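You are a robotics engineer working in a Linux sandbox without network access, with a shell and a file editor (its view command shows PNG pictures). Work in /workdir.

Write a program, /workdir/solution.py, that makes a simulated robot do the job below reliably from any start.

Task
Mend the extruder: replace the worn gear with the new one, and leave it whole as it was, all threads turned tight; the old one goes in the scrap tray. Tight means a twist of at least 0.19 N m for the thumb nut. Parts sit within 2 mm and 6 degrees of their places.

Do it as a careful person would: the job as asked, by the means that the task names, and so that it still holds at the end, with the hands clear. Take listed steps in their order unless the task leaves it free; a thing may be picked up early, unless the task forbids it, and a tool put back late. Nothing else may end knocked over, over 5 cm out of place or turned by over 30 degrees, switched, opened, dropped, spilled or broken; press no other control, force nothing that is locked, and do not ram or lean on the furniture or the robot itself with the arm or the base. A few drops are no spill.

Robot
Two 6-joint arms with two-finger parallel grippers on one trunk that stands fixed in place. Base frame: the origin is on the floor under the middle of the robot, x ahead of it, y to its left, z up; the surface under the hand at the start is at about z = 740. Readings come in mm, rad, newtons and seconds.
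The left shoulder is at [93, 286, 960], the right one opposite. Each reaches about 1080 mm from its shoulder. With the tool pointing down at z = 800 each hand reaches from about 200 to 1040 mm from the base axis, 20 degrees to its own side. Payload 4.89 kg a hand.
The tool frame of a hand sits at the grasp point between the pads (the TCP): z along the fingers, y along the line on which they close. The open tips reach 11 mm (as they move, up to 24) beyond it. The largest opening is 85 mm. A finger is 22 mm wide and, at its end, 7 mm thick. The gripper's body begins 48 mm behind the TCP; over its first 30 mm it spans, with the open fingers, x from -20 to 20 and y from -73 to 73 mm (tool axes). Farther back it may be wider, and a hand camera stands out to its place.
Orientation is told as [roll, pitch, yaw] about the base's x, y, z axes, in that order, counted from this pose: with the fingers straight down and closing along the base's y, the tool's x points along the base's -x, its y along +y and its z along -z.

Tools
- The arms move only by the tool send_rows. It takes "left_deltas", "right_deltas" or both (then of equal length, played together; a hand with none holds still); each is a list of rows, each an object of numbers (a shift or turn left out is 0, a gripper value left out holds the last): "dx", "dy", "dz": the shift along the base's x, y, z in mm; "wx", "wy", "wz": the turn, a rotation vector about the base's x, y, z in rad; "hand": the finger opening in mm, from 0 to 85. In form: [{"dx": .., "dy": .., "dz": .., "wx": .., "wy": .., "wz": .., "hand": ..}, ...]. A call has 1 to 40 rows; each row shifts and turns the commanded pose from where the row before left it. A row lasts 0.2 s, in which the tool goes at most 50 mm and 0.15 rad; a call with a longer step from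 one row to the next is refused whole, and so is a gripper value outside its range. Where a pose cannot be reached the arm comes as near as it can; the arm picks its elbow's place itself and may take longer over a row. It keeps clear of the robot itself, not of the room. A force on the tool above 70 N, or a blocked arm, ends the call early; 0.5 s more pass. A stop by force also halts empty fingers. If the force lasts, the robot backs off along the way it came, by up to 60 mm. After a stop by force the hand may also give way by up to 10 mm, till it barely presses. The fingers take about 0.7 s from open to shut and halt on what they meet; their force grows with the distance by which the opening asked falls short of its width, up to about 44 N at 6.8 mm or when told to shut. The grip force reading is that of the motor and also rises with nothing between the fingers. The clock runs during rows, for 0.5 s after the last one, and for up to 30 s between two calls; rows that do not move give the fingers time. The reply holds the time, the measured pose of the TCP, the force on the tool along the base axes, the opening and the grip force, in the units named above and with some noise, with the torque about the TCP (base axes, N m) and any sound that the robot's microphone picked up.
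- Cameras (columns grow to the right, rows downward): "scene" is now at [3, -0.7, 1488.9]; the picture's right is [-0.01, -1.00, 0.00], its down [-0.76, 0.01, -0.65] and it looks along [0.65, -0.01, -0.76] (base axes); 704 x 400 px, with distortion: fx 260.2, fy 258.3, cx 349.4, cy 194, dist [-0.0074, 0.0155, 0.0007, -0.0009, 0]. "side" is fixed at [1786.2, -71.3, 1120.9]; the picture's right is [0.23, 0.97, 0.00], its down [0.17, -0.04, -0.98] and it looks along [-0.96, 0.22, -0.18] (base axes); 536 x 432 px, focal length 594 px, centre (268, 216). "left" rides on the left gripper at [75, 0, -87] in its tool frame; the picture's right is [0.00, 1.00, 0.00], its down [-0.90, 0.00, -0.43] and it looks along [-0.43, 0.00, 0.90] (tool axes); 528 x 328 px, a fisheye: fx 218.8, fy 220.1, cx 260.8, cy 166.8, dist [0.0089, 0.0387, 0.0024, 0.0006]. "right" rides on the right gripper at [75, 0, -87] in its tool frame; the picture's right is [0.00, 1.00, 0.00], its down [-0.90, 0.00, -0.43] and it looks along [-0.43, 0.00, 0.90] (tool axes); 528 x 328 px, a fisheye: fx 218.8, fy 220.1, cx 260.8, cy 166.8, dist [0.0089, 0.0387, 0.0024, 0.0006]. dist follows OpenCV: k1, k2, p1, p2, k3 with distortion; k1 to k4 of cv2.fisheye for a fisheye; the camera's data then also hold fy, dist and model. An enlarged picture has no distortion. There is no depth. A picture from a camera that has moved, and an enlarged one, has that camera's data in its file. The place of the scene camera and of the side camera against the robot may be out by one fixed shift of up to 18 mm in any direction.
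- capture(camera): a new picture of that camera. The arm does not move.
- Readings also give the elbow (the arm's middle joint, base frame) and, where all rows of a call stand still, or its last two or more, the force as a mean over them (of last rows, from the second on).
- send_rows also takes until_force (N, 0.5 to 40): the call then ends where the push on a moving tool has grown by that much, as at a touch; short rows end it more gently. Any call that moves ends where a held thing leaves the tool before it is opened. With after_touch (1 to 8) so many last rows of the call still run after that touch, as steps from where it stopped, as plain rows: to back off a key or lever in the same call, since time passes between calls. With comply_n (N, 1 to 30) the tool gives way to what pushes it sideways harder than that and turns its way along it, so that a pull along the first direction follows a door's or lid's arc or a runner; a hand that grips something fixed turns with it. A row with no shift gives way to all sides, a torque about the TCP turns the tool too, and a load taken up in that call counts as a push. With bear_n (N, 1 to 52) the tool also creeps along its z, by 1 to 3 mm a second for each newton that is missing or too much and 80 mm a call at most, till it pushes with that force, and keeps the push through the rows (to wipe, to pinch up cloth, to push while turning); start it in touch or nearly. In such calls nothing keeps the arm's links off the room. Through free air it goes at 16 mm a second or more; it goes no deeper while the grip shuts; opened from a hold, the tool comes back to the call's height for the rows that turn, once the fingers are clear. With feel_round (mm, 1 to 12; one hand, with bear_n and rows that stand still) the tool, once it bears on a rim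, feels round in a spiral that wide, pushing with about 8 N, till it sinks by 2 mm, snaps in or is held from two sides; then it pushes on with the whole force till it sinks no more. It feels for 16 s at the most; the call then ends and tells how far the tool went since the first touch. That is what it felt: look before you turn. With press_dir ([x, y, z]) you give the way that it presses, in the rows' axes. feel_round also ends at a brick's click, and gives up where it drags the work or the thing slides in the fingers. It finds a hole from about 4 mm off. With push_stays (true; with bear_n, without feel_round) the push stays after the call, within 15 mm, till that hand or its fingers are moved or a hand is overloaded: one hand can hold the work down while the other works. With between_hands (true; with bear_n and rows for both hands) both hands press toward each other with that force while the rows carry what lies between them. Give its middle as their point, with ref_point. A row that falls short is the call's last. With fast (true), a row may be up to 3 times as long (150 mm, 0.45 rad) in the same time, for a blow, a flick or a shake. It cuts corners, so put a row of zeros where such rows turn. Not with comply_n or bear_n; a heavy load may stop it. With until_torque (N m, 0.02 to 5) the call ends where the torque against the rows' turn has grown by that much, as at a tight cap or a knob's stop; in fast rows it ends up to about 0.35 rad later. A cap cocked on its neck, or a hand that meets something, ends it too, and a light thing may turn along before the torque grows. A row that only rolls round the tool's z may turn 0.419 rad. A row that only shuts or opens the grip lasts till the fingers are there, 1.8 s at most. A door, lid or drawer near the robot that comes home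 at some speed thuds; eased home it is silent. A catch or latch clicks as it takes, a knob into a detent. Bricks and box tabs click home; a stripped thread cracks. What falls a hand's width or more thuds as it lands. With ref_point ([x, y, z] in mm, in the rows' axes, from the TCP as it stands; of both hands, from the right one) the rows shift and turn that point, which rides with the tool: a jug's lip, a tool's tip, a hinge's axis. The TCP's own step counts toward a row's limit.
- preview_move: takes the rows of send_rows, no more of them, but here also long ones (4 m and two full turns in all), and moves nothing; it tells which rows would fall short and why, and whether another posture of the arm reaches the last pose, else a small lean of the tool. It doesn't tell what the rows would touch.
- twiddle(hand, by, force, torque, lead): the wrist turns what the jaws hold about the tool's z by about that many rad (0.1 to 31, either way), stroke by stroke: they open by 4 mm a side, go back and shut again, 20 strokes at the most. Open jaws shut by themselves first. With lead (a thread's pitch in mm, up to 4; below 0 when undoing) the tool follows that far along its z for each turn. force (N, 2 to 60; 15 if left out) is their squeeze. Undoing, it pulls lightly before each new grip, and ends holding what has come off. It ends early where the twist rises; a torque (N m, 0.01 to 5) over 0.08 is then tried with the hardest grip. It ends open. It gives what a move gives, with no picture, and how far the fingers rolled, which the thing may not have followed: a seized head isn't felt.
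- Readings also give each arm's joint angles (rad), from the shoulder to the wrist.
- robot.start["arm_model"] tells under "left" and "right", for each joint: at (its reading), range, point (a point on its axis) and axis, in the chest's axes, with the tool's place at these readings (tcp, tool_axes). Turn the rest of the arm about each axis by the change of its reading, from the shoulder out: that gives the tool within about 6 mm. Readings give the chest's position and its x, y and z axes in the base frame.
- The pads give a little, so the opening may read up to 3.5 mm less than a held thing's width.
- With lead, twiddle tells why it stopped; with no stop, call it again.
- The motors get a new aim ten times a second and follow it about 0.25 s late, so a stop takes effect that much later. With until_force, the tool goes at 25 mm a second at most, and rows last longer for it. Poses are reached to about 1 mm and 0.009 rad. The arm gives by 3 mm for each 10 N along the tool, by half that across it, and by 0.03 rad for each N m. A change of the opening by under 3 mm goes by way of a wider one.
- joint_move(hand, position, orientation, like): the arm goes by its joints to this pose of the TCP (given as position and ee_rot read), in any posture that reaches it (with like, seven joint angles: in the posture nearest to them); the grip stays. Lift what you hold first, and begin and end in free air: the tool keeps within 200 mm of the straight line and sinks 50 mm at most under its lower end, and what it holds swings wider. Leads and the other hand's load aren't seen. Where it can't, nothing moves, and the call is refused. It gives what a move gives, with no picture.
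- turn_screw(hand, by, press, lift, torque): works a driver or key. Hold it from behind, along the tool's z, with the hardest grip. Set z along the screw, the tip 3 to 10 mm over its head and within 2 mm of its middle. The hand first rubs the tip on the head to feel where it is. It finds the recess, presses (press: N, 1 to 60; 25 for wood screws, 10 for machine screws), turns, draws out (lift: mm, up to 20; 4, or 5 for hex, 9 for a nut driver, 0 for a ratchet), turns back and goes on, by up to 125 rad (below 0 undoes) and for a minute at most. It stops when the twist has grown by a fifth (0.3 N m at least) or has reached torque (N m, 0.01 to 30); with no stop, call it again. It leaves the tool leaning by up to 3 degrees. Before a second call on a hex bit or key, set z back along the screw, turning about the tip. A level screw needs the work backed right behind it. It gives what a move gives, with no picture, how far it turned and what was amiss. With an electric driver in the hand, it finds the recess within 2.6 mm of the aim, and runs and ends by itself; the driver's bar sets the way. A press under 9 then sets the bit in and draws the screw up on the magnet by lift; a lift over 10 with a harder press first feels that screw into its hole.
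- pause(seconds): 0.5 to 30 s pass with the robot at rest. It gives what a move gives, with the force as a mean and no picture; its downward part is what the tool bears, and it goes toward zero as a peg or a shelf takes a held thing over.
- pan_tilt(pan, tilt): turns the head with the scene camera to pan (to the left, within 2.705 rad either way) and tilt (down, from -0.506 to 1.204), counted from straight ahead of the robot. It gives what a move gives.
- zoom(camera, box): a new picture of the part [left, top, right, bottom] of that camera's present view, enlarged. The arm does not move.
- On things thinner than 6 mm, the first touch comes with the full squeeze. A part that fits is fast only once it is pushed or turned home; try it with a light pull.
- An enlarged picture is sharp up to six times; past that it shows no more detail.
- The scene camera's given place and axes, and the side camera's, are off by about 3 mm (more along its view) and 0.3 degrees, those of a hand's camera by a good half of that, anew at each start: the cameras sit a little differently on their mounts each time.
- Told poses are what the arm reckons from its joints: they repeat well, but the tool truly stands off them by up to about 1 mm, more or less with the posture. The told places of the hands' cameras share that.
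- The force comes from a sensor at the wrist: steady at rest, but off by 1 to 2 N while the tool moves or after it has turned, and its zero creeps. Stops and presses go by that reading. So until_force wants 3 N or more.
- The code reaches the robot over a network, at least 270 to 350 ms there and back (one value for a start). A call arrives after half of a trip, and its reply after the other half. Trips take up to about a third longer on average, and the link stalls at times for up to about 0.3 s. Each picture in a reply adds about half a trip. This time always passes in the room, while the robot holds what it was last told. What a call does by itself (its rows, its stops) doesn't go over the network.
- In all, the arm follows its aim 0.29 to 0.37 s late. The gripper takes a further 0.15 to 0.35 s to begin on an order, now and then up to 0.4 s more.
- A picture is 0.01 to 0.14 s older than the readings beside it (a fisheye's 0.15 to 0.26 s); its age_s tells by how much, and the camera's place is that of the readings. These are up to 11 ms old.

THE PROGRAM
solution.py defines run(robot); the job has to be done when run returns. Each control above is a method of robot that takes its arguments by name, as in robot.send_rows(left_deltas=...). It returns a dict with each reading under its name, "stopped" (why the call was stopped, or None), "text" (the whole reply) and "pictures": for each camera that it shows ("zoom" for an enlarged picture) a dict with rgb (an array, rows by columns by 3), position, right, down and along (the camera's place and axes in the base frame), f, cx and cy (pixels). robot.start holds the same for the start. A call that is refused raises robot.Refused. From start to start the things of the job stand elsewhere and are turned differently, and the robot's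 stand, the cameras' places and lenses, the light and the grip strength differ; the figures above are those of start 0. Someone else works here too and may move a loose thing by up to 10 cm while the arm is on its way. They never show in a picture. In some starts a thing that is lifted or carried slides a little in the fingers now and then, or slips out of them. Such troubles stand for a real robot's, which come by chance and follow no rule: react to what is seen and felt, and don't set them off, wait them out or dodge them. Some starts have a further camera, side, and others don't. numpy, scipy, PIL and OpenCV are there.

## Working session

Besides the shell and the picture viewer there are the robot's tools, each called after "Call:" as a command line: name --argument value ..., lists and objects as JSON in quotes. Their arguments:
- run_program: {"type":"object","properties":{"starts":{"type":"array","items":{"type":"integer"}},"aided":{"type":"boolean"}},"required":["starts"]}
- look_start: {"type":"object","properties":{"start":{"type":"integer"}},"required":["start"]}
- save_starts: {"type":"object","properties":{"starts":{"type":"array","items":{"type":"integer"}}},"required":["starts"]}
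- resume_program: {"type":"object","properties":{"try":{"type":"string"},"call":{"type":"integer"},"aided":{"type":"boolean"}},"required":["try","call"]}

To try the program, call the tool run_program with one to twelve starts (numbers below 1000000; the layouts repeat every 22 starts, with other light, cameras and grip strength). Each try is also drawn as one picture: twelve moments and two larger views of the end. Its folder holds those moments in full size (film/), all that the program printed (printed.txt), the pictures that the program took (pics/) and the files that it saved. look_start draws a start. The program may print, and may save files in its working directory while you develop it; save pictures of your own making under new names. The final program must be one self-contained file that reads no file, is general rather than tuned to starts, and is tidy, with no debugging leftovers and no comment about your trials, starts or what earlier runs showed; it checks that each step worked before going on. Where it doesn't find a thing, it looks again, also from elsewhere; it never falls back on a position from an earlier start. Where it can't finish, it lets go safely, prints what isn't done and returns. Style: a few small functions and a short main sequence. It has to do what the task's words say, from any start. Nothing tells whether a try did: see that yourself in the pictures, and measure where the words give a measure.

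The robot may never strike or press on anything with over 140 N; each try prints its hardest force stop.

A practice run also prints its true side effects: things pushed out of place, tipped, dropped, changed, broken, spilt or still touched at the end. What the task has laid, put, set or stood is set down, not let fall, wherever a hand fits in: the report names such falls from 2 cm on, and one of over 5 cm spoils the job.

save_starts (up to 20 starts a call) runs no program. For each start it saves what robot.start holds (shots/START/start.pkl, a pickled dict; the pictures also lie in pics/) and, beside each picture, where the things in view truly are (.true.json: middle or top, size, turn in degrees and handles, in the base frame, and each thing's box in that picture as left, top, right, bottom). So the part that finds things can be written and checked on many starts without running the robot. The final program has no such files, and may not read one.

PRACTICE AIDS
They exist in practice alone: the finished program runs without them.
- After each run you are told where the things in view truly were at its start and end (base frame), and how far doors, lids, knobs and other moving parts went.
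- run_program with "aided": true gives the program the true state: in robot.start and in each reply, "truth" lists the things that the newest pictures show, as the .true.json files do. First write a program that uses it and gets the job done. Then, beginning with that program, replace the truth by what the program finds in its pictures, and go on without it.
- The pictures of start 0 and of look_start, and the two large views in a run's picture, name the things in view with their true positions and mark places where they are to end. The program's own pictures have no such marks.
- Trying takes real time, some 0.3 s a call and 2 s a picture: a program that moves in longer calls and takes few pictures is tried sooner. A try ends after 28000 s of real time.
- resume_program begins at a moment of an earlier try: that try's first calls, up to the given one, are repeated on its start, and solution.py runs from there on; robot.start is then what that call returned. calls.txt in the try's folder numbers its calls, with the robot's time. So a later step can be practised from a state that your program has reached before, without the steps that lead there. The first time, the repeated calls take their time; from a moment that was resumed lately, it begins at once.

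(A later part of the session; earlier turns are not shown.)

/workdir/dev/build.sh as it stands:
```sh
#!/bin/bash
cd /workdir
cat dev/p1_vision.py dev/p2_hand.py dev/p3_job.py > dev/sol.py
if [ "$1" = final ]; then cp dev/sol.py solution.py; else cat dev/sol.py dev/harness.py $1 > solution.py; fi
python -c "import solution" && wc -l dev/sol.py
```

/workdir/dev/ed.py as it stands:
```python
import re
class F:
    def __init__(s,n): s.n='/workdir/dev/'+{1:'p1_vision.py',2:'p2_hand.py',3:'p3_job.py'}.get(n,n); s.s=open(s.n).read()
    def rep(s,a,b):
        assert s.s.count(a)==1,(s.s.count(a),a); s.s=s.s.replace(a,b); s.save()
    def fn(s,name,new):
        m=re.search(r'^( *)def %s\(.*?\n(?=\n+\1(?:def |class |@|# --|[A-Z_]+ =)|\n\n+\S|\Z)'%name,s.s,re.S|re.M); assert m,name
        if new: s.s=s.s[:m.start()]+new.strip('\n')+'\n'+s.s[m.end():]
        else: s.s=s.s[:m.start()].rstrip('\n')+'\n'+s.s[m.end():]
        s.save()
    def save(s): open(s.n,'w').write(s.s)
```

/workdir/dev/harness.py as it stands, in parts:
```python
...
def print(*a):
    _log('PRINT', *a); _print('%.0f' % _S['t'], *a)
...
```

Call:
run_program --starts '[200,201,202,203,204,205,206,207,208,209,210,211]'

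```text
start 200: the program ran to its end; ended at 623 s after 259 calls; force stops 0; side effects: none; picture: runs/023_start200/film.png
truly, at the start (base frame, mm): new gear middle [737.0, 68.0, 749.0], turned -15.0 degrees; extruder cover middle [866.0, 145.0, 804.0], turned 135.0 degrees; thumb nut middle [897.0, 115.0, 817.0], turned 135.0 degrees; thumb nut middle [836.0, 175.0, 817.0], turned 135.0 degrees; worn gear middle [866.0, 145.0, 787.0], turned 135.0 degrees; scrap top [921.0, -73.0, 744.0], turned 109.0 degrees; leaflet middle [684.0, -146.0, 873.0], turned 135.0 degrees; spare part holder middle [619.0, 152.0, 750.0], turned 135.0 degrees
truly, at the end (base frame, mm): new gear middle [866.0, 145.0, 787.0], turned 55.0 degrees; extruder cover middle [867.0, 144.0, 804.0], turned 135.0 degrees; thumb nut middle [897.0, 115.0, 817.0], turned -146.0 degrees; thumb nut middle [836.0, 175.0, 817.0], turned -129.0 degrees; worn gear middle [921.0, -73.0, 753.0], turned 68.0 degrees; scrap top [921.0, -73.0, 744.0], turned 109.0 degrees; green cloth middle [522.0, -664.0, 903.0], its own corners [[758.0, -681.0, 905.0], [517.0, -438.0, 903.0], [297.0, -645.0, 905.0], [539.0, -888.0, 903.0]], 100% lying open
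cover: stopped in row 7 (left hand): the held thing left the tool; the commanded pose is now the measured one
near thumb nut: stopped in row 17 (left hand): the held thing left the tool; the commanded pose is now the measured one
The extruder is mended.

start 201: the program ran to its end; ended at 628 s after 248 calls; force stops 0; side effects: none; picture: runs/023_start201/film.png
truly, at the start (base frame, mm): new gear middle [649.0, -59.0, 758.0], turned -12.0 degrees; extruder cover middle [704.0, -53.0, 804.0], turned -135.0 degrees; thumb nut middle [734.0, -22.0, 817.0], turned -135.0 degrees; thumb nut middle [673.0, -83.0, 817.0], turned -135.0 degrees; worn gear middle [704.0, -53.0, 787.0], turned -135.0 degrees; scrap top [839.0, 45.0, 744.0], turned 151.0 degrees; spare part holder middle [697.0, -300.0, 750.0], turned -135.0 degrees; leaflet middle [915.0, -282.0, 873.0], turned -133.0 degrees; scrap tray middle [839.0, 45.0, 751.0], turned 151.0 degrees
truly, at the end (base frame, mm): new gear middle [704.0, -53.0, 787.0], turned -17.0 degrees; extruder cover middle [704.0, -53.0, 804.0], turned -135.0 degrees; thumb nut middle [734.0, -22.0, 817.0], turned 3.0 degrees; thumb nut middle [673.0, -83.0, 817.0], turned 15.0 degrees; worn gear middle [839.0, 45.0, 753.0], turned -106.0 degrees; scrap top [839.0, 45.0, 744.0], turned 151.0 degrees; spare part holder middle [697.0, -300.0, 750.0], turned -135.0 degrees
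new gear: it has shifted in the fingers
The extruder is mended.

start 202: the program ran to its end; ended at 628 s after 257 calls; force stops 0; side effects: none; picture: runs/023_start202/film.png
truly, at the start (base frame, mm): new gear middle [733.0, 92.0, 750.0], turned 128.0 degrees; extruder cover middle [866.0, 145.0, 804.0], turned 135.0 degrees; thumb nut middle [897.0, 115.0, 817.0], turned 135.0 degrees; thumb nut middle [836.0, 175.0, 817.0], turned 135.0 degrees; worn gear middle [866.0, 145.0, 787.0], turned 135.0 degrees; scrap top [861.0, 1.0, 744.0], turned 134.0 degrees; leaflet middle [650.0, -107.0, 873.0], turned 138.0 degrees; spare part holder middle [686.0, 85.0, 750.0], turned 127.0 degrees; scrap tray middle [861.0, 1.0, 751.0], turned 134.0 degrees
truly, at the end (base frame, mm): new gear middle [866.0, 145.0, 787.0], turned 52.0 degrees; extruder cover middle [866.0, 144.0, 804.0], turned 135.0 degrees; thumb nut middle [897.0, 115.0, 817.0], turned -121.0 degrees; thumb nut middle [836.0, 175.0, 817.0], turned -117.0 degrees; worn gear middle [861.0, 2.0, 753.0], turned 71.0 degrees; scrap top [861.0, 1.0, 744.0], turned 134.0 degrees; green cloth middle [522.0, -664.0, 903.0], its own corners [[758.0, -681.0, 905.0], [517.0, -438.0, 903.0], [297.0, -645.0, 905.0], [539.0, -888.0, 903.0]], 100% lying open
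near thumb nut: it is no longer where it was
The extruder is mended.

start 203: the program ran to its end; ended at 713 s after 287 calls; force stops 0; side effects: none; picture: runs/023_start203/film.png
truly, at the start (base frame, mm): new gear middle [738.0, -60.0, 749.0], turned -33.0 degrees; extruder cover middle [831.0, 39.0, 804.0], turned 135.0 degrees; thumb nut middle [861.0, 8.0, 817.0], turned 135.0 degrees; thumb nut middle [800.0, 69.0, 817.0], turned 135.0 degrees; worn gear middle [831.0, 39.0, 787.0], turned 135.0 degrees; scrap top [866.0, -132.0, 744.0], turned 105.0 degrees; leaflet middle [603.0, -187.0, 873.0], turned 135.0 degrees; spare part holder middle [583.0, 46.0, 750.0], turned 135.0 degrees
truly, at the end (base frame, mm): new gear middle [831.0, 39.0, 787.0], turned -39.0 degrees; extruder cover middle [831.0, 39.0, 804.0], turned 135.0 degrees; thumb nut middle [861.0, 8.0, 817.0], turned -63.0 degrees; thumb nut middle [800.0, 69.0, 817.0], turned -118.0 degrees; worn gear middle [866.0, -133.0, 753.0], turned 63.0 degrees; scrap top [866.0, -132.0, 744.0], turned 105.0 degrees; leaflet middle [603.0, -187.0, 873.0], turned 135.0 degrees; green cloth middle [487.0, -770.0, 903.0], its own corners [[723.0, -787.0, 905.0], [482.0, -544.0, 903.0], [262.0, -751.0, 905.0], [503.0, -994.0, 903.0]], 100% lying open
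far thumb nut: stopped in row 17 (left hand): the held thing left the tool; the commanded pose is now the measured one
new gear: stopped in row 10 (left hand): the held thing left the tool; the commanded pose is now the measured one
new gear: it is no longer where it was
The extruder is mended.

start 204: the program ran to its end; ended at 644 s after 264 calls; force stops 0; side effects: none; picture: runs/023_start204/film.png
truly, at the start (base frame, mm): new gear middle [457.0, 41.0, 749.0], turned 122.0 degrees; extruder cover middle [760.0, 39.0, 804.0], turned 135.0 degrees; thumb nut middle [791.0, 8.0, 817.0], turned 135.0 degrees; thumb nut middle [730.0, 69.0, 817.0], turned 135.0 degrees; worn gear middle [760.0, 39.0, 787.0], turned 135.0 degrees; scrap top [706.0, -88.0, 744.0], turned 124.0 degrees; leaflet middle [524.0, -197.0, 873.0], turned 135.0 degrees; spare part holder middle [513.0, 46.0, 750.0], turned 135.0 degrees; scrap tray middle [706.0, -88.0, 751.0], turned 124.0 degrees
truly, at the end (base frame, mm): new gear middle [760.0, 39.0, 787.0], turned -80.0 degrees; extruder cover middle [760.0, 39.0, 804.0], turned 135.0 degrees; thumb nut middle [791.0, 8.0, 817.0], turned -136.0 degrees; thumb nut middle [730.0, 69.0, 817.0], turned -130.0 degrees; worn gear middle [706.0, -88.0, 753.0], turned 48.0 degrees; scrap top [706.0, -88.0, 744.0], turned 124.0 degrees; leaflet middle [524.0, -197.0, 873.0], turned 135.0 degrees; green cloth middle [416.0, -770.0, 903.0], its own corners [[652.0, -787.0, 905.0], [411.0, -544.0, 903.0], [191.0, -751.0, 905.0], [433.0, -994.0, 903.0]], 100% lying open
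new gear: it has shifted in the fingers
new gear: stopped in row 11 (left hand): the held thing left the tool; the commanded pose is now the measured one
The extruder is mended.

start 205: the program ran to its end; ended at 572 s after 240 calls; force stops 0; side effects: none; picture: runs/023_start205/film.png
truly, at the start (base frame, mm): new gear middle [712.0, -76.0, 749.0], turned -78.0 degrees; extruder cover middle [760.0, 39.0, 804.0], turned 135.0 degrees; thumb nut middle [791.0, 8.0, 817.0], turned 135.0 degrees; thumb nut middle [730.0, 69.0, 817.0], turned 135.0 degrees; scrap top [833.0, -157.0, 744.0], turned 114.0 degrees; leaflet middle [493.0, -141.0, 873.0], turned 136.0 degrees; spare part holder middle [513.0, 46.0, 750.0], turned 135.0 degrees; scrap tray middle [833.0, -157.0, 751.0], turned 114.0 degrees
truly, at the end (base frame, mm): new gear middle [760.0, 39.0, 787.0], turned 12.0 degrees; extruder cover middle [761.0, 39.0, 804.0], turned 135.0 degrees; thumb nut middle [791.0, 8.0, 817.0], turned -58.0 degrees; thumb nut middle [730.0, 69.0, 817.0], turned -51.0 degrees; worn gear middle [832.0, -157.0, 753.0], turned 61.0 degrees; scrap top [833.0, -157.0, 744.0], turned 114.0 degrees; leaflet middle [493.0, -141.0, 873.0], turned 136.0 degrees; green cloth middle [416.0, -770.0, 903.0], its own corners [[652.0, -787.0, 905.0], [411.0, -544.0, 903.0], [191.0, -751.0, 905.0], [433.0, -994.0, 903.0]], 100% lying open
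cover: it is no longer where it was
The extruder is mended.

start 206: the program ran to its end; ended at 619 s after 250 calls; force stops 0; side effects: none; picture: runs/023_start206/film.png
truly, at the start (base frame, mm): new gear middle [631.0, 240.0, 749.0], turned -43.0 degrees; extruder cover middle [831.0, 180.0, 804.0], turned 135.0 degrees; thumb nut middle [861.0, 150.0, 817.0], turned 135.0 degrees; thumb nut middle [800.0, 211.0, 817.0], turned 135.0 degrees; worn gear middle [831.0, 180.0, 787.0], turned 135.0 degrees; scrap top [878.0, 31.0, 744.0], turned 13.0 degrees; leaflet middle [601.0, -58.0, 873.0], turned 132.0 degrees; spare part holder middle [583.0, 187.0, 750.0], turned 135.0 degrees
truly, at the end (base frame, mm): new gear middle [831.0, 180.0, 787.0], turned 29.0 degrees; extruder cover middle [831.0, 180.0, 804.0], turned 135.0 degrees; thumb nut middle [861.0, 150.0, 817.0], turned -130.0 degrees; thumb nut middle [800.0, 211.0, 817.0], turned -75.0 degrees; worn gear middle [880.0, 31.0, 753.0], turned 73.0 degrees; scrap top [878.0, 31.0, 744.0], turned 13.0 degrees; green cloth middle [487.0, -629.0, 903.0], its own corners [[723.0, -645.0, 905.0], [482.0, -403.0, 903.0], [262.0, -610.0, 905.0], [503.0, -853.0, 903.0]], 100% lying open
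new gear: it is no longer where it was
The extruder is mended.

start 207: the program ran to its end; ended at 592 s after 230 calls; force stops 0; side effects: none; picture: runs/023_start207/film.png
truly, at the start (base frame, mm): new gear middle [729.0, 57.0, 749.0], turned 165.0 degrees; extruder cover middle [795.0, 74.0, 804.0], turned 135.0 degrees; thumb nut middle [826.0, 44.0, 817.0], turned 135.0 degrees; thumb nut middle [765.0, 105.0, 817.0], turned 135.0 degrees; worn gear middle [795.0, 74.0, 787.0], turned 135.0 degrees; scrap top [774.0, -84.0, 744.0], turned -32.0 degrees; leaflet middle [543.0, -138.0, 873.0], turned 137.0 degrees; spare part holder middle [548.0, 81.0, 750.0], turned 135.0 degrees; scrap tray middle [774.0, -84.0, 751.0], turned -32.0 degrees
truly, at the end (base frame, mm): new gear middle [796.0, 74.0, 787.0], turned 174.0 degrees; extruder cover middle [795.0, 75.0, 804.0], turned 135.0 degrees; thumb nut middle [826.0, 44.0, 817.0], turned -57.0 degrees; thumb nut middle [765.0, 105.0, 817.0], turned -36.0 degrees; worn gear middle [775.0, -84.0, 753.0], turned 64.0 degrees; scrap top [774.0, -84.0, 744.0], turned -32.0 degrees; green cloth middle [452.0, -735.0, 903.0], its own corners [[688.0, -752.0, 905.0], [446.0, -509.0, 903.0], [227.0, -716.0, 905.0], [468.0, -959.0, 903.0]], 100% lying open; leaflet middle [543.0, -138.0, 873.0], turned 137.0 degrees
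The extruder is mended.

start 208: the program ran to its end; ended at 776 s after 268 calls; force stops 0; side effects: none; picture: runs/023_start208/film.png
truly, at the start (base frame, mm): new gear middle [706.0, -32.0, 749.0], turned -77.0 degrees; extruder cover middle [831.0, -32.0, 804.0], turned 135.0 degrees; thumb nut middle [861.0, -62.0, 817.0], turned 135.0 degrees; thumb nut middle [800.0, -1.0, 817.0], turned 135.0 degrees; scrap top [805.0, -195.0, 744.0], turned 136.0 degrees; leaflet middle [600.0, -264.0, 873.0], turned 134.0 degrees; spare part holder middle [583.0, -25.0, 750.0], turned 135.0 degrees; scrap tray middle [805.0, -195.0, 751.0], turned 136.0 degrees
truly, at the end (base frame, mm): new gear middle [831.0, -32.0, 787.0], turned 4.0 degrees; extruder cover middle [831.0, -32.0, 804.0], turned 135.0 degrees; thumb nut middle [861.0, -62.0, 817.0], turned -169.0 degrees; thumb nut middle [800.0, -1.0, 817.0], turned -77.0 degrees; worn gear middle [803.0, -193.0, 753.0], turned 58.0 degrees; scrap top [805.0, -195.0, 744.0], turned 136.0 degrees; leaflet middle [600.0, -264.0, 873.0], turned 134.0 degrees
The extruder is mended.

start 209: the program ran to its end; ended at 628 s after 249 calls; force stops 0; side effects: none; picture: runs/023_start209/film.png
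truly, at the start (base frame, mm): new gear middle [548.0, 193.0, 749.0], turned -29.0 degrees; extruder cover middle [866.0, 145.0, 804.0], turned 135.0 degrees; thumb nut middle [897.0, 115.0, 817.0], turned 135.0 degrees; thumb nut middle [836.0, 175.0, 817.0], turned 135.0 degrees; worn gear middle [866.0, 145.0, 787.0], turned 135.0 degrees; scrap top [936.0, -58.0, 744.0], turned -162.0 degrees; leaflet middle [639.0, -84.0, 873.0], turned 136.0 degrees; spare part holder middle [619.0, 152.0, 750.0], turned 135.0 degrees
truly, at the end (base frame, mm): new gear middle [866.0, 145.0, 787.0], turned 151.0 degrees; extruder cover middle [866.0, 145.0, 804.0], turned 135.0 degrees; thumb nut middle [897.0, 115.0, 817.0], turned -140.0 degrees; thumb nut middle [836.0, 175.0, 817.0], turned -77.0 degrees; worn gear middle [937.0, -59.0, 753.0], turned 69.0 degrees; scrap top [936.0, -58.0, 744.0], turned -162.0 degrees; green cloth middle [522.0, -664.0, 903.0], its own corners [[758.0, -681.0, 905.0], [517.0, -438.0, 903.0], [297.0, -645.0, 905.0], [539.0, -888.0, 903.0]], 100% lying open
far thumb nut: it is no longer where it was
The extruder is mended.

start 210: the program ran to its end; ended at 570 s after 226 calls; force stops 0; side effects: none; picture: runs/023_start210/film.png
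truly, at the start (base frame, mm): new gear middle [691.0, -9.0, 749.0], turned 81.0 degrees; extruder cover middle [795.0, 74.0, 804.0], turned 135.0 degrees; thumb nut middle [826.0, 44.0, 817.0], turned 135.0 degrees; thumb nut middle [765.0, 105.0, 817.0], turned 135.0 degrees; worn gear middle [795.0, 74.0, 787.0], turned 135.0 degrees; scrap top [817.0, -138.0, 744.0], turned 111.0 degrees; leaflet middle [615.0, -220.0, 873.0], turned 133.0 degrees; spare part holder middle [548.0, 81.0, 750.0], turned 135.0 degrees; scrap tray middle [817.0, -138.0, 751.0], turned 111.0 degrees; contour slice middle [911.0, -295.0, 745.0], turned 135.0 degrees
truly, at the end (base frame, mm): new gear middle [796.0, 74.0, 787.0], turned 161.0 degrees; extruder cover middle [796.0, 75.0, 804.0], turned 135.0 degrees; thumb nut middle [826.0, 44.0, 817.0], turned -48.0 degrees; thumb nut middle [765.0, 105.0, 817.0], turned -45.0 degrees; worn gear middle [812.0, -137.0, 753.0], turned 62.0 degrees; scrap top [817.0, -138.0, 744.0], turned 111.0 degrees; green cloth middle [452.0, -735.0, 903.0], its own corners [[688.0, -752.0, 905.0], [446.0, -509.0, 903.0], [227.0, -716.0, 905.0], [468.0, -959.0, 903.0]], 100% lying open; leaflet middle [615.0, -220.0, 873.0], turned 133.0 degrees
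The extruder is mended.

start 211: the program ran to its end; ended at 657 s after 264 calls; force stops 0; side effects: none; picture: runs/023_start211/film.png
truly, at the start (base frame, mm): new gear middle [635.0, 276.0, 749.0], turned 178.0 degrees; extruder cover middle [831.0, 180.0, 804.0], turned 135.0 degrees; thumb nut middle [861.0, 150.0, 817.0], turned 135.0 degrees; thumb nut middle [800.0, 211.0, 817.0], turned 135.0 degrees; worn gear middle [831.0, 180.0, 787.0], turned 135.0 degrees; scrap top [691.0, 135.0, 744.0], turned -43.0 degrees; leaflet middle [595.0, -56.0, 873.0], turned 135.0 degrees; scrap tray middle [691.0, 135.0, 751.0], turned -43.0 degrees; spare part holder middle [583.0, 187.0, 750.0], turned 135.0 degrees
truly, at the end (base frame, mm): new gear middle [831.0, 180.0, 787.0], turned -122.0 degrees; extruder cover middle [831.0, 180.0, 804.0], turned 135.0 degrees; thumb nut middle [861.0, 150.0, 817.0], turned -15.0 degrees; thumb nut middle [800.0, 211.0, 817.0], turned -118.0 degrees; worn gear middle [694.0, 135.0, 753.0], turned 77.0 degrees; scrap top [691.0, 135.0, 744.0], turned -43.0 degrees; green cloth middle [487.0, -629.0, 903.0], its own corners [[723.0, -645.0, 905.0], [482.0, -403.0, 903.0], [262.0, -610.0, 905.0], [503.0, -853.0, 903.0]], 100% lying open
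far thumb nut: stopped in row 17 (left hand): the held thing left the tool; the commanded pose is now the measured one
The extruder is mended.
```

```bash
cd /workdir; ls runs/023_start200 runs/023_start200/film; sed -n 240,259p runs/023_start200/calls.txt | cut -c1-220; python - <<'E'
from PIL import Image
im=Image.open('runs/023_start200/film.png'); print(im.size)
E
```

```text
runs/023_start200:
calls.txt
film
film.png
pics
printed.txt
solution.py

runs/023_start200/film:
00_0s.png
01_16s.png
02_63s.png
03_100s.png
04_127s.png
05_183s.png
06_220s.png
07_276s.png
08_348s.png
09_437s.png
10_581s.png
11_623s.png
240 571.4 s send_rows
241 576.3 s send_rows
242 581.1 s send_rows
243 586.1 s send_rows
244 590.9 s send_rows
245 595.5 s send_rows
246 597.6 s send_rows
247 601.4 s send_rows
248 603.0 s send_rows
249 604.2 s send_rows
250 606.5 s send_rows
251 608.0 s send_rows
252 609.6 s send_rows
253 611.1 s send_rows
254 611.4 s zoom
255 614.4 s send_rows
256 614.8 s zoom
257 615.4 s zoom
258 618.4 s send_rows
259 622.6 s send_rows
(1280, 1000)
```

View /workdir/runs/023_start200/film.png

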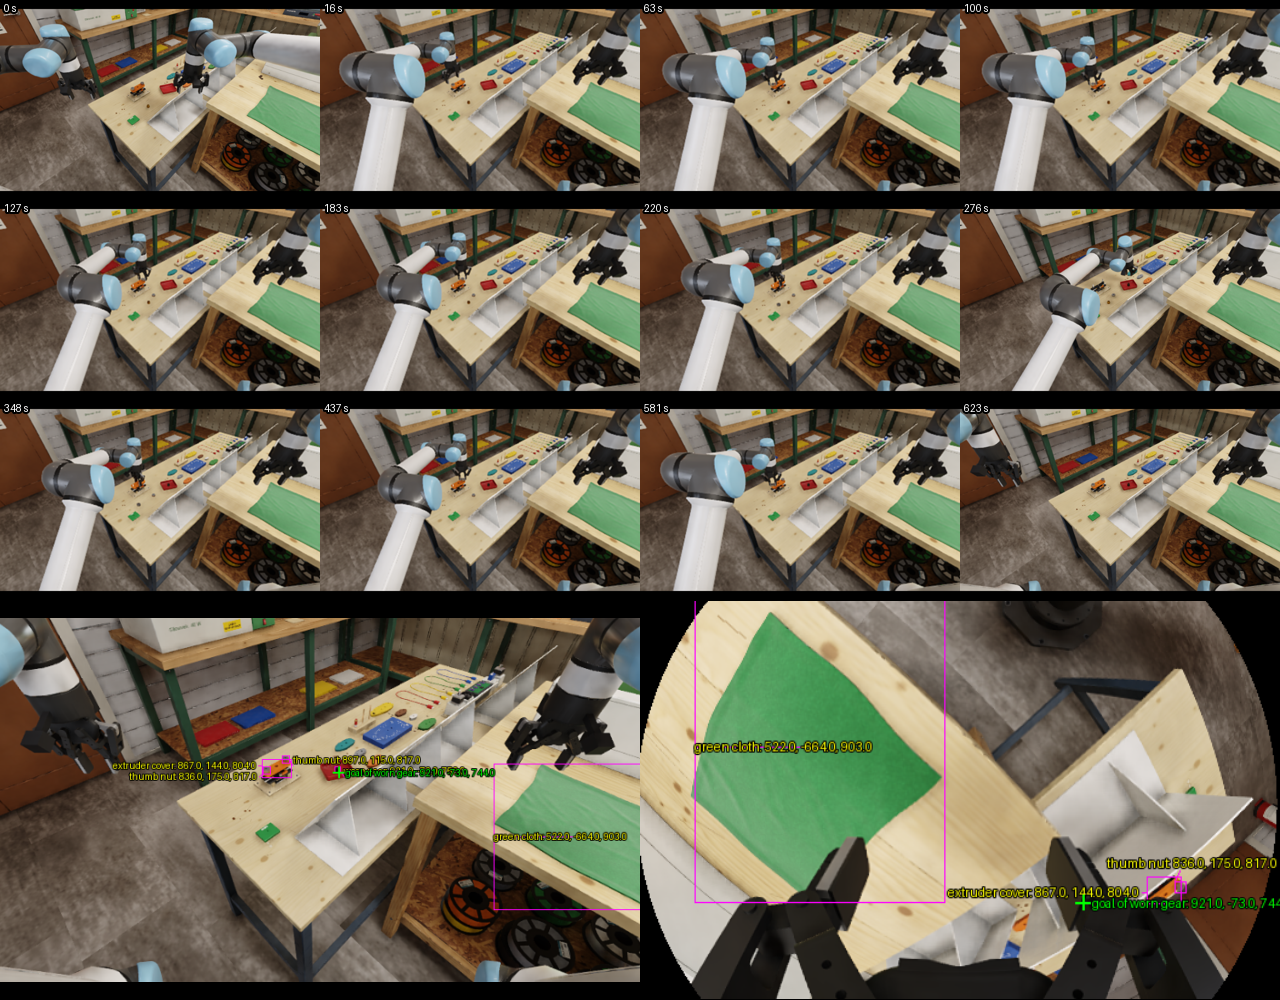

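```bash
cd /workdir; cat > dev/ends.py <<'E'
import sys,glob,numpy as np,cv2
tiles=[]
for d in sorted(glob.glob(f'runs/{sys.argv[1]}_start*')):
    a=cv2.imread(sorted(glob.glob(d+'/pics/00[1-9]_scene.png'))[0]); b=cv2.imread(sorted(glob.glob(d+'/film/*.png'))[-1])
    b=cv2.resize(b,a.shape[1::-1]); z=sorted(glob.glob(d+'/pics/*_zoom.png'))
    c=lambda m: m[70:300,190:520]
    t=np.hstack([c(a),c(b),np.vstack([cv2.resize(cv2.imread(z[k]),(115,115),interpolation=cv2.INTER_AREA) for k in (-3,-1)])])
    cv2.putText(t,d.split('start')[1],(4,20),0,.7,(0,255,255),2); tiles.append(t)
while len(tiles)%2: tiles.append(0*tiles[0])
cv2.imwrite('pics/ends.png',np.vstack([np.hstack(tiles[i:i+2]) for i in range(0,len(tiles),2)]))
E
python dev/ends.py 023
```

```text
(no output)
```

View /workdir/pics/ends.png

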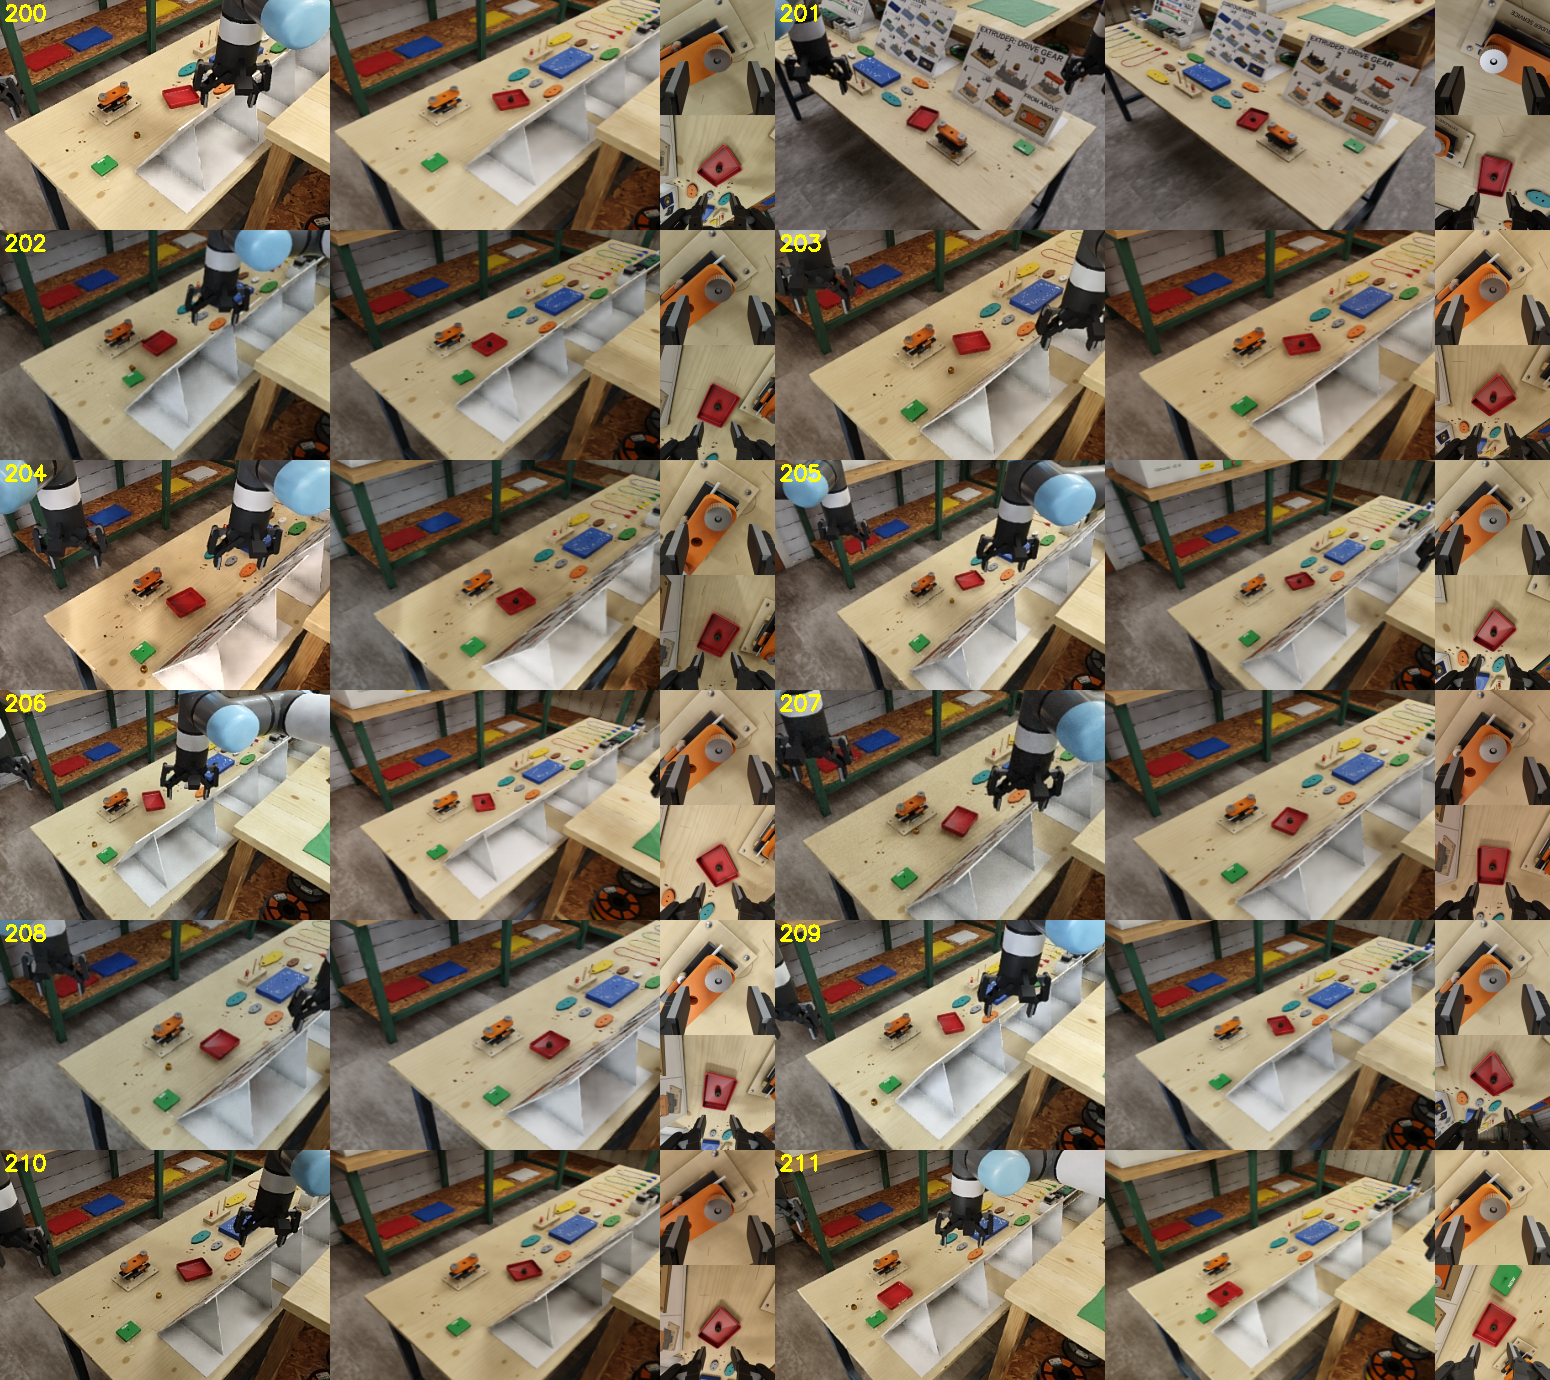

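```bash
cd /workdir; grep -n -E 'capture' runs/023_start208/calls.txt | cut -d: -f2 | tr '\n' ';'; echo; ls runs/023_start208/pics | grep png | tr '\n' ' '; ls pics | head -50
```

```text
2 1.6 s capture;5 4.3 s capture;42 107.2 s capture;92 305.2 s capture;106 330.7 s capture;115 347.1 s capture;136 381.6 s capture;139 385.1 s capture;156 416.7 s capture;172 444.2 s capture;230 659.4 s capture;
000_left.png 000_right.png 000_scene.png 000_side.png 002_scene.png 003_zoom.png 004_zoom.png 005_scene.png 010_zoom.png 013_zoom.png 015_zoom.png 018_zoom.png 020_zoom.png 022_zoom.png 026_zoom.png 055_scene.png 062_zoom.png 065_zoom.png 068_zoom.png 121_scene.png 127_zoom.png 129_zoom.png 133_zoom.png 136_scene.png 142_zoom.png 144_zoom.png 145_scene.png 147_zoom.png 149_zoom.png 152_zoom.png 157_zoom.png 159_zoom.png 165_zoom.png 166_zoom.png 167_scene.png 169_zoom.png 170_left.png 173_zoom.png 178_zoom.png 185_zoom.png 187_zoom.png 188_left.png 191_zoom.png 196_zoom.png 202_zoom.png 204_zoom.png 205_left.png 209_zoom.png 213_zoom.png 267_zoom.png 269_zoom.png 270_left.png 273_zoom.png 278_zoom.png 306_zoom.png 308_zoom.png 309_zoom.png a.png
b.png
ends.png
m_scene0.png
```

```bash
cd /workdir; sed -n 20,95p runs/023_start208/calls.txt | awk '{printf "%s:%s%s ", $1,$2,substr($4,1,1)}'; echo; python - <<'E'
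import cv2,numpy as np
d='runs/023_start208/pics/'
ims=[cv2.resize(cv2.imread(d+f'{n:03d}_zoom.png'),(500,500)) for n in (68,147,152,173,178,185)]
cv2.imwrite('pics/a.png',np.vstack([np.hstack(ims[:3]),np.hstack(ims[3:])]))
E
```

```text
20:30.9s 21:32.5s 22:32.8z 23:34.2s 24:36.5s 25:38.9s 26:41.6s 27:46.2s 28:50.9s 29:55.5s 30:60.4s 31:64.9s 32:69.8s 33:74.2s 34:78.9s 35:83.3s 36:88.0s 37:92.5s 38:97.3s 39:102.2s 40:105.0s 41:106.9s 42:107.2c 43:111.6s 44:114.5s 45:116.1s 46:117.6s 47:119.4s 48:119.7z 49:122.1s 50:122.5z 51:124.6s 52:126.9s 53:127.3z 54:129.9s 55:132.1s 56:134.9s 57:139.8s 58:144.6s 59:150.6s 60:155.3s 61:160.6s 62:165.6s 63:170.5s 64:175.2s 65:180.4s 66:185.1s 67:189.8s 68:194.6s 69:199.4s 70:204.4s 71:209.6s 72:214.5s 73:219.3s 74:224.2s 75:229.0s 76:233.8s 77:238.9s 78:243.7s 79:249.2s 80:254.0s 81:259.4s 82:264.3s 83:269.1s 84:274.0s 85:279.2s 86:283.9s 87:289.3s 88:294.1s 89:298.8s 90:302.9s 91:304.9s 92:305.2c 93:309.2s 94:312.2s 95:314.2s 
```

View /workdir/pics/a.png

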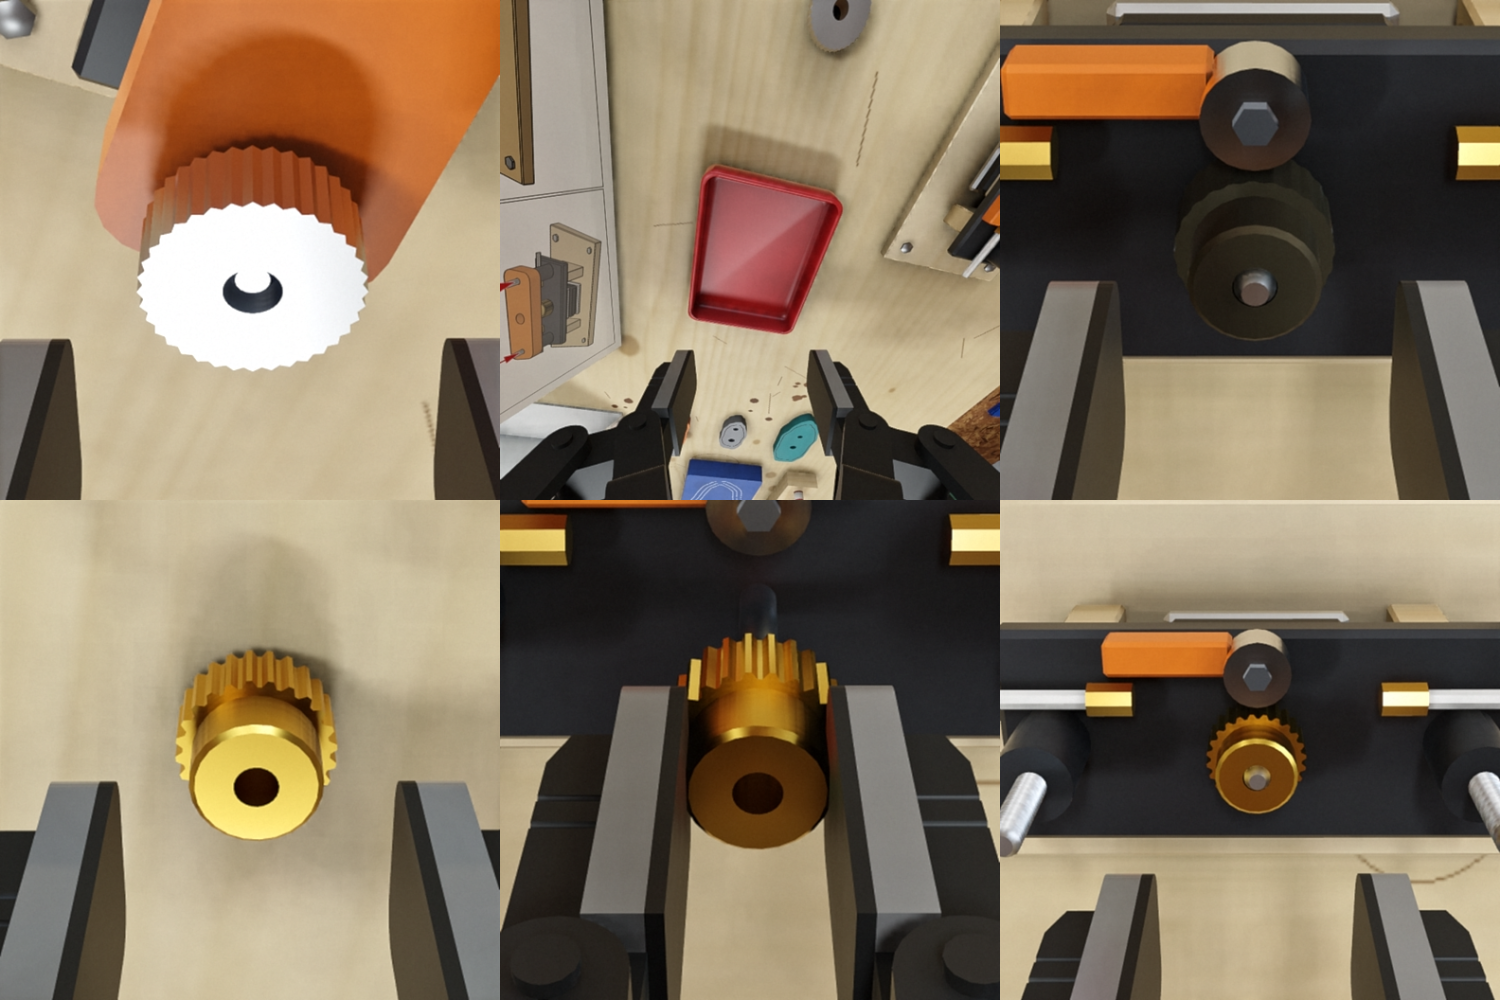

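```bash
cd /workdir/dev; python - <<'E'
from ed import F
F(3).rep("""        if nut.tight:
            return
""", """        if nut.tight:
            print(f"{nut.name}: tight at {twist:.2f} N m")
            return
""")
E
cd ..; dev/build.sh final; diff runs/023_start200/solution.py solution.py
```

```text
1293 dev/sol.py
1164a1165
>             print(f"{nut.name}: tight at {twist:.2f} N m")
```

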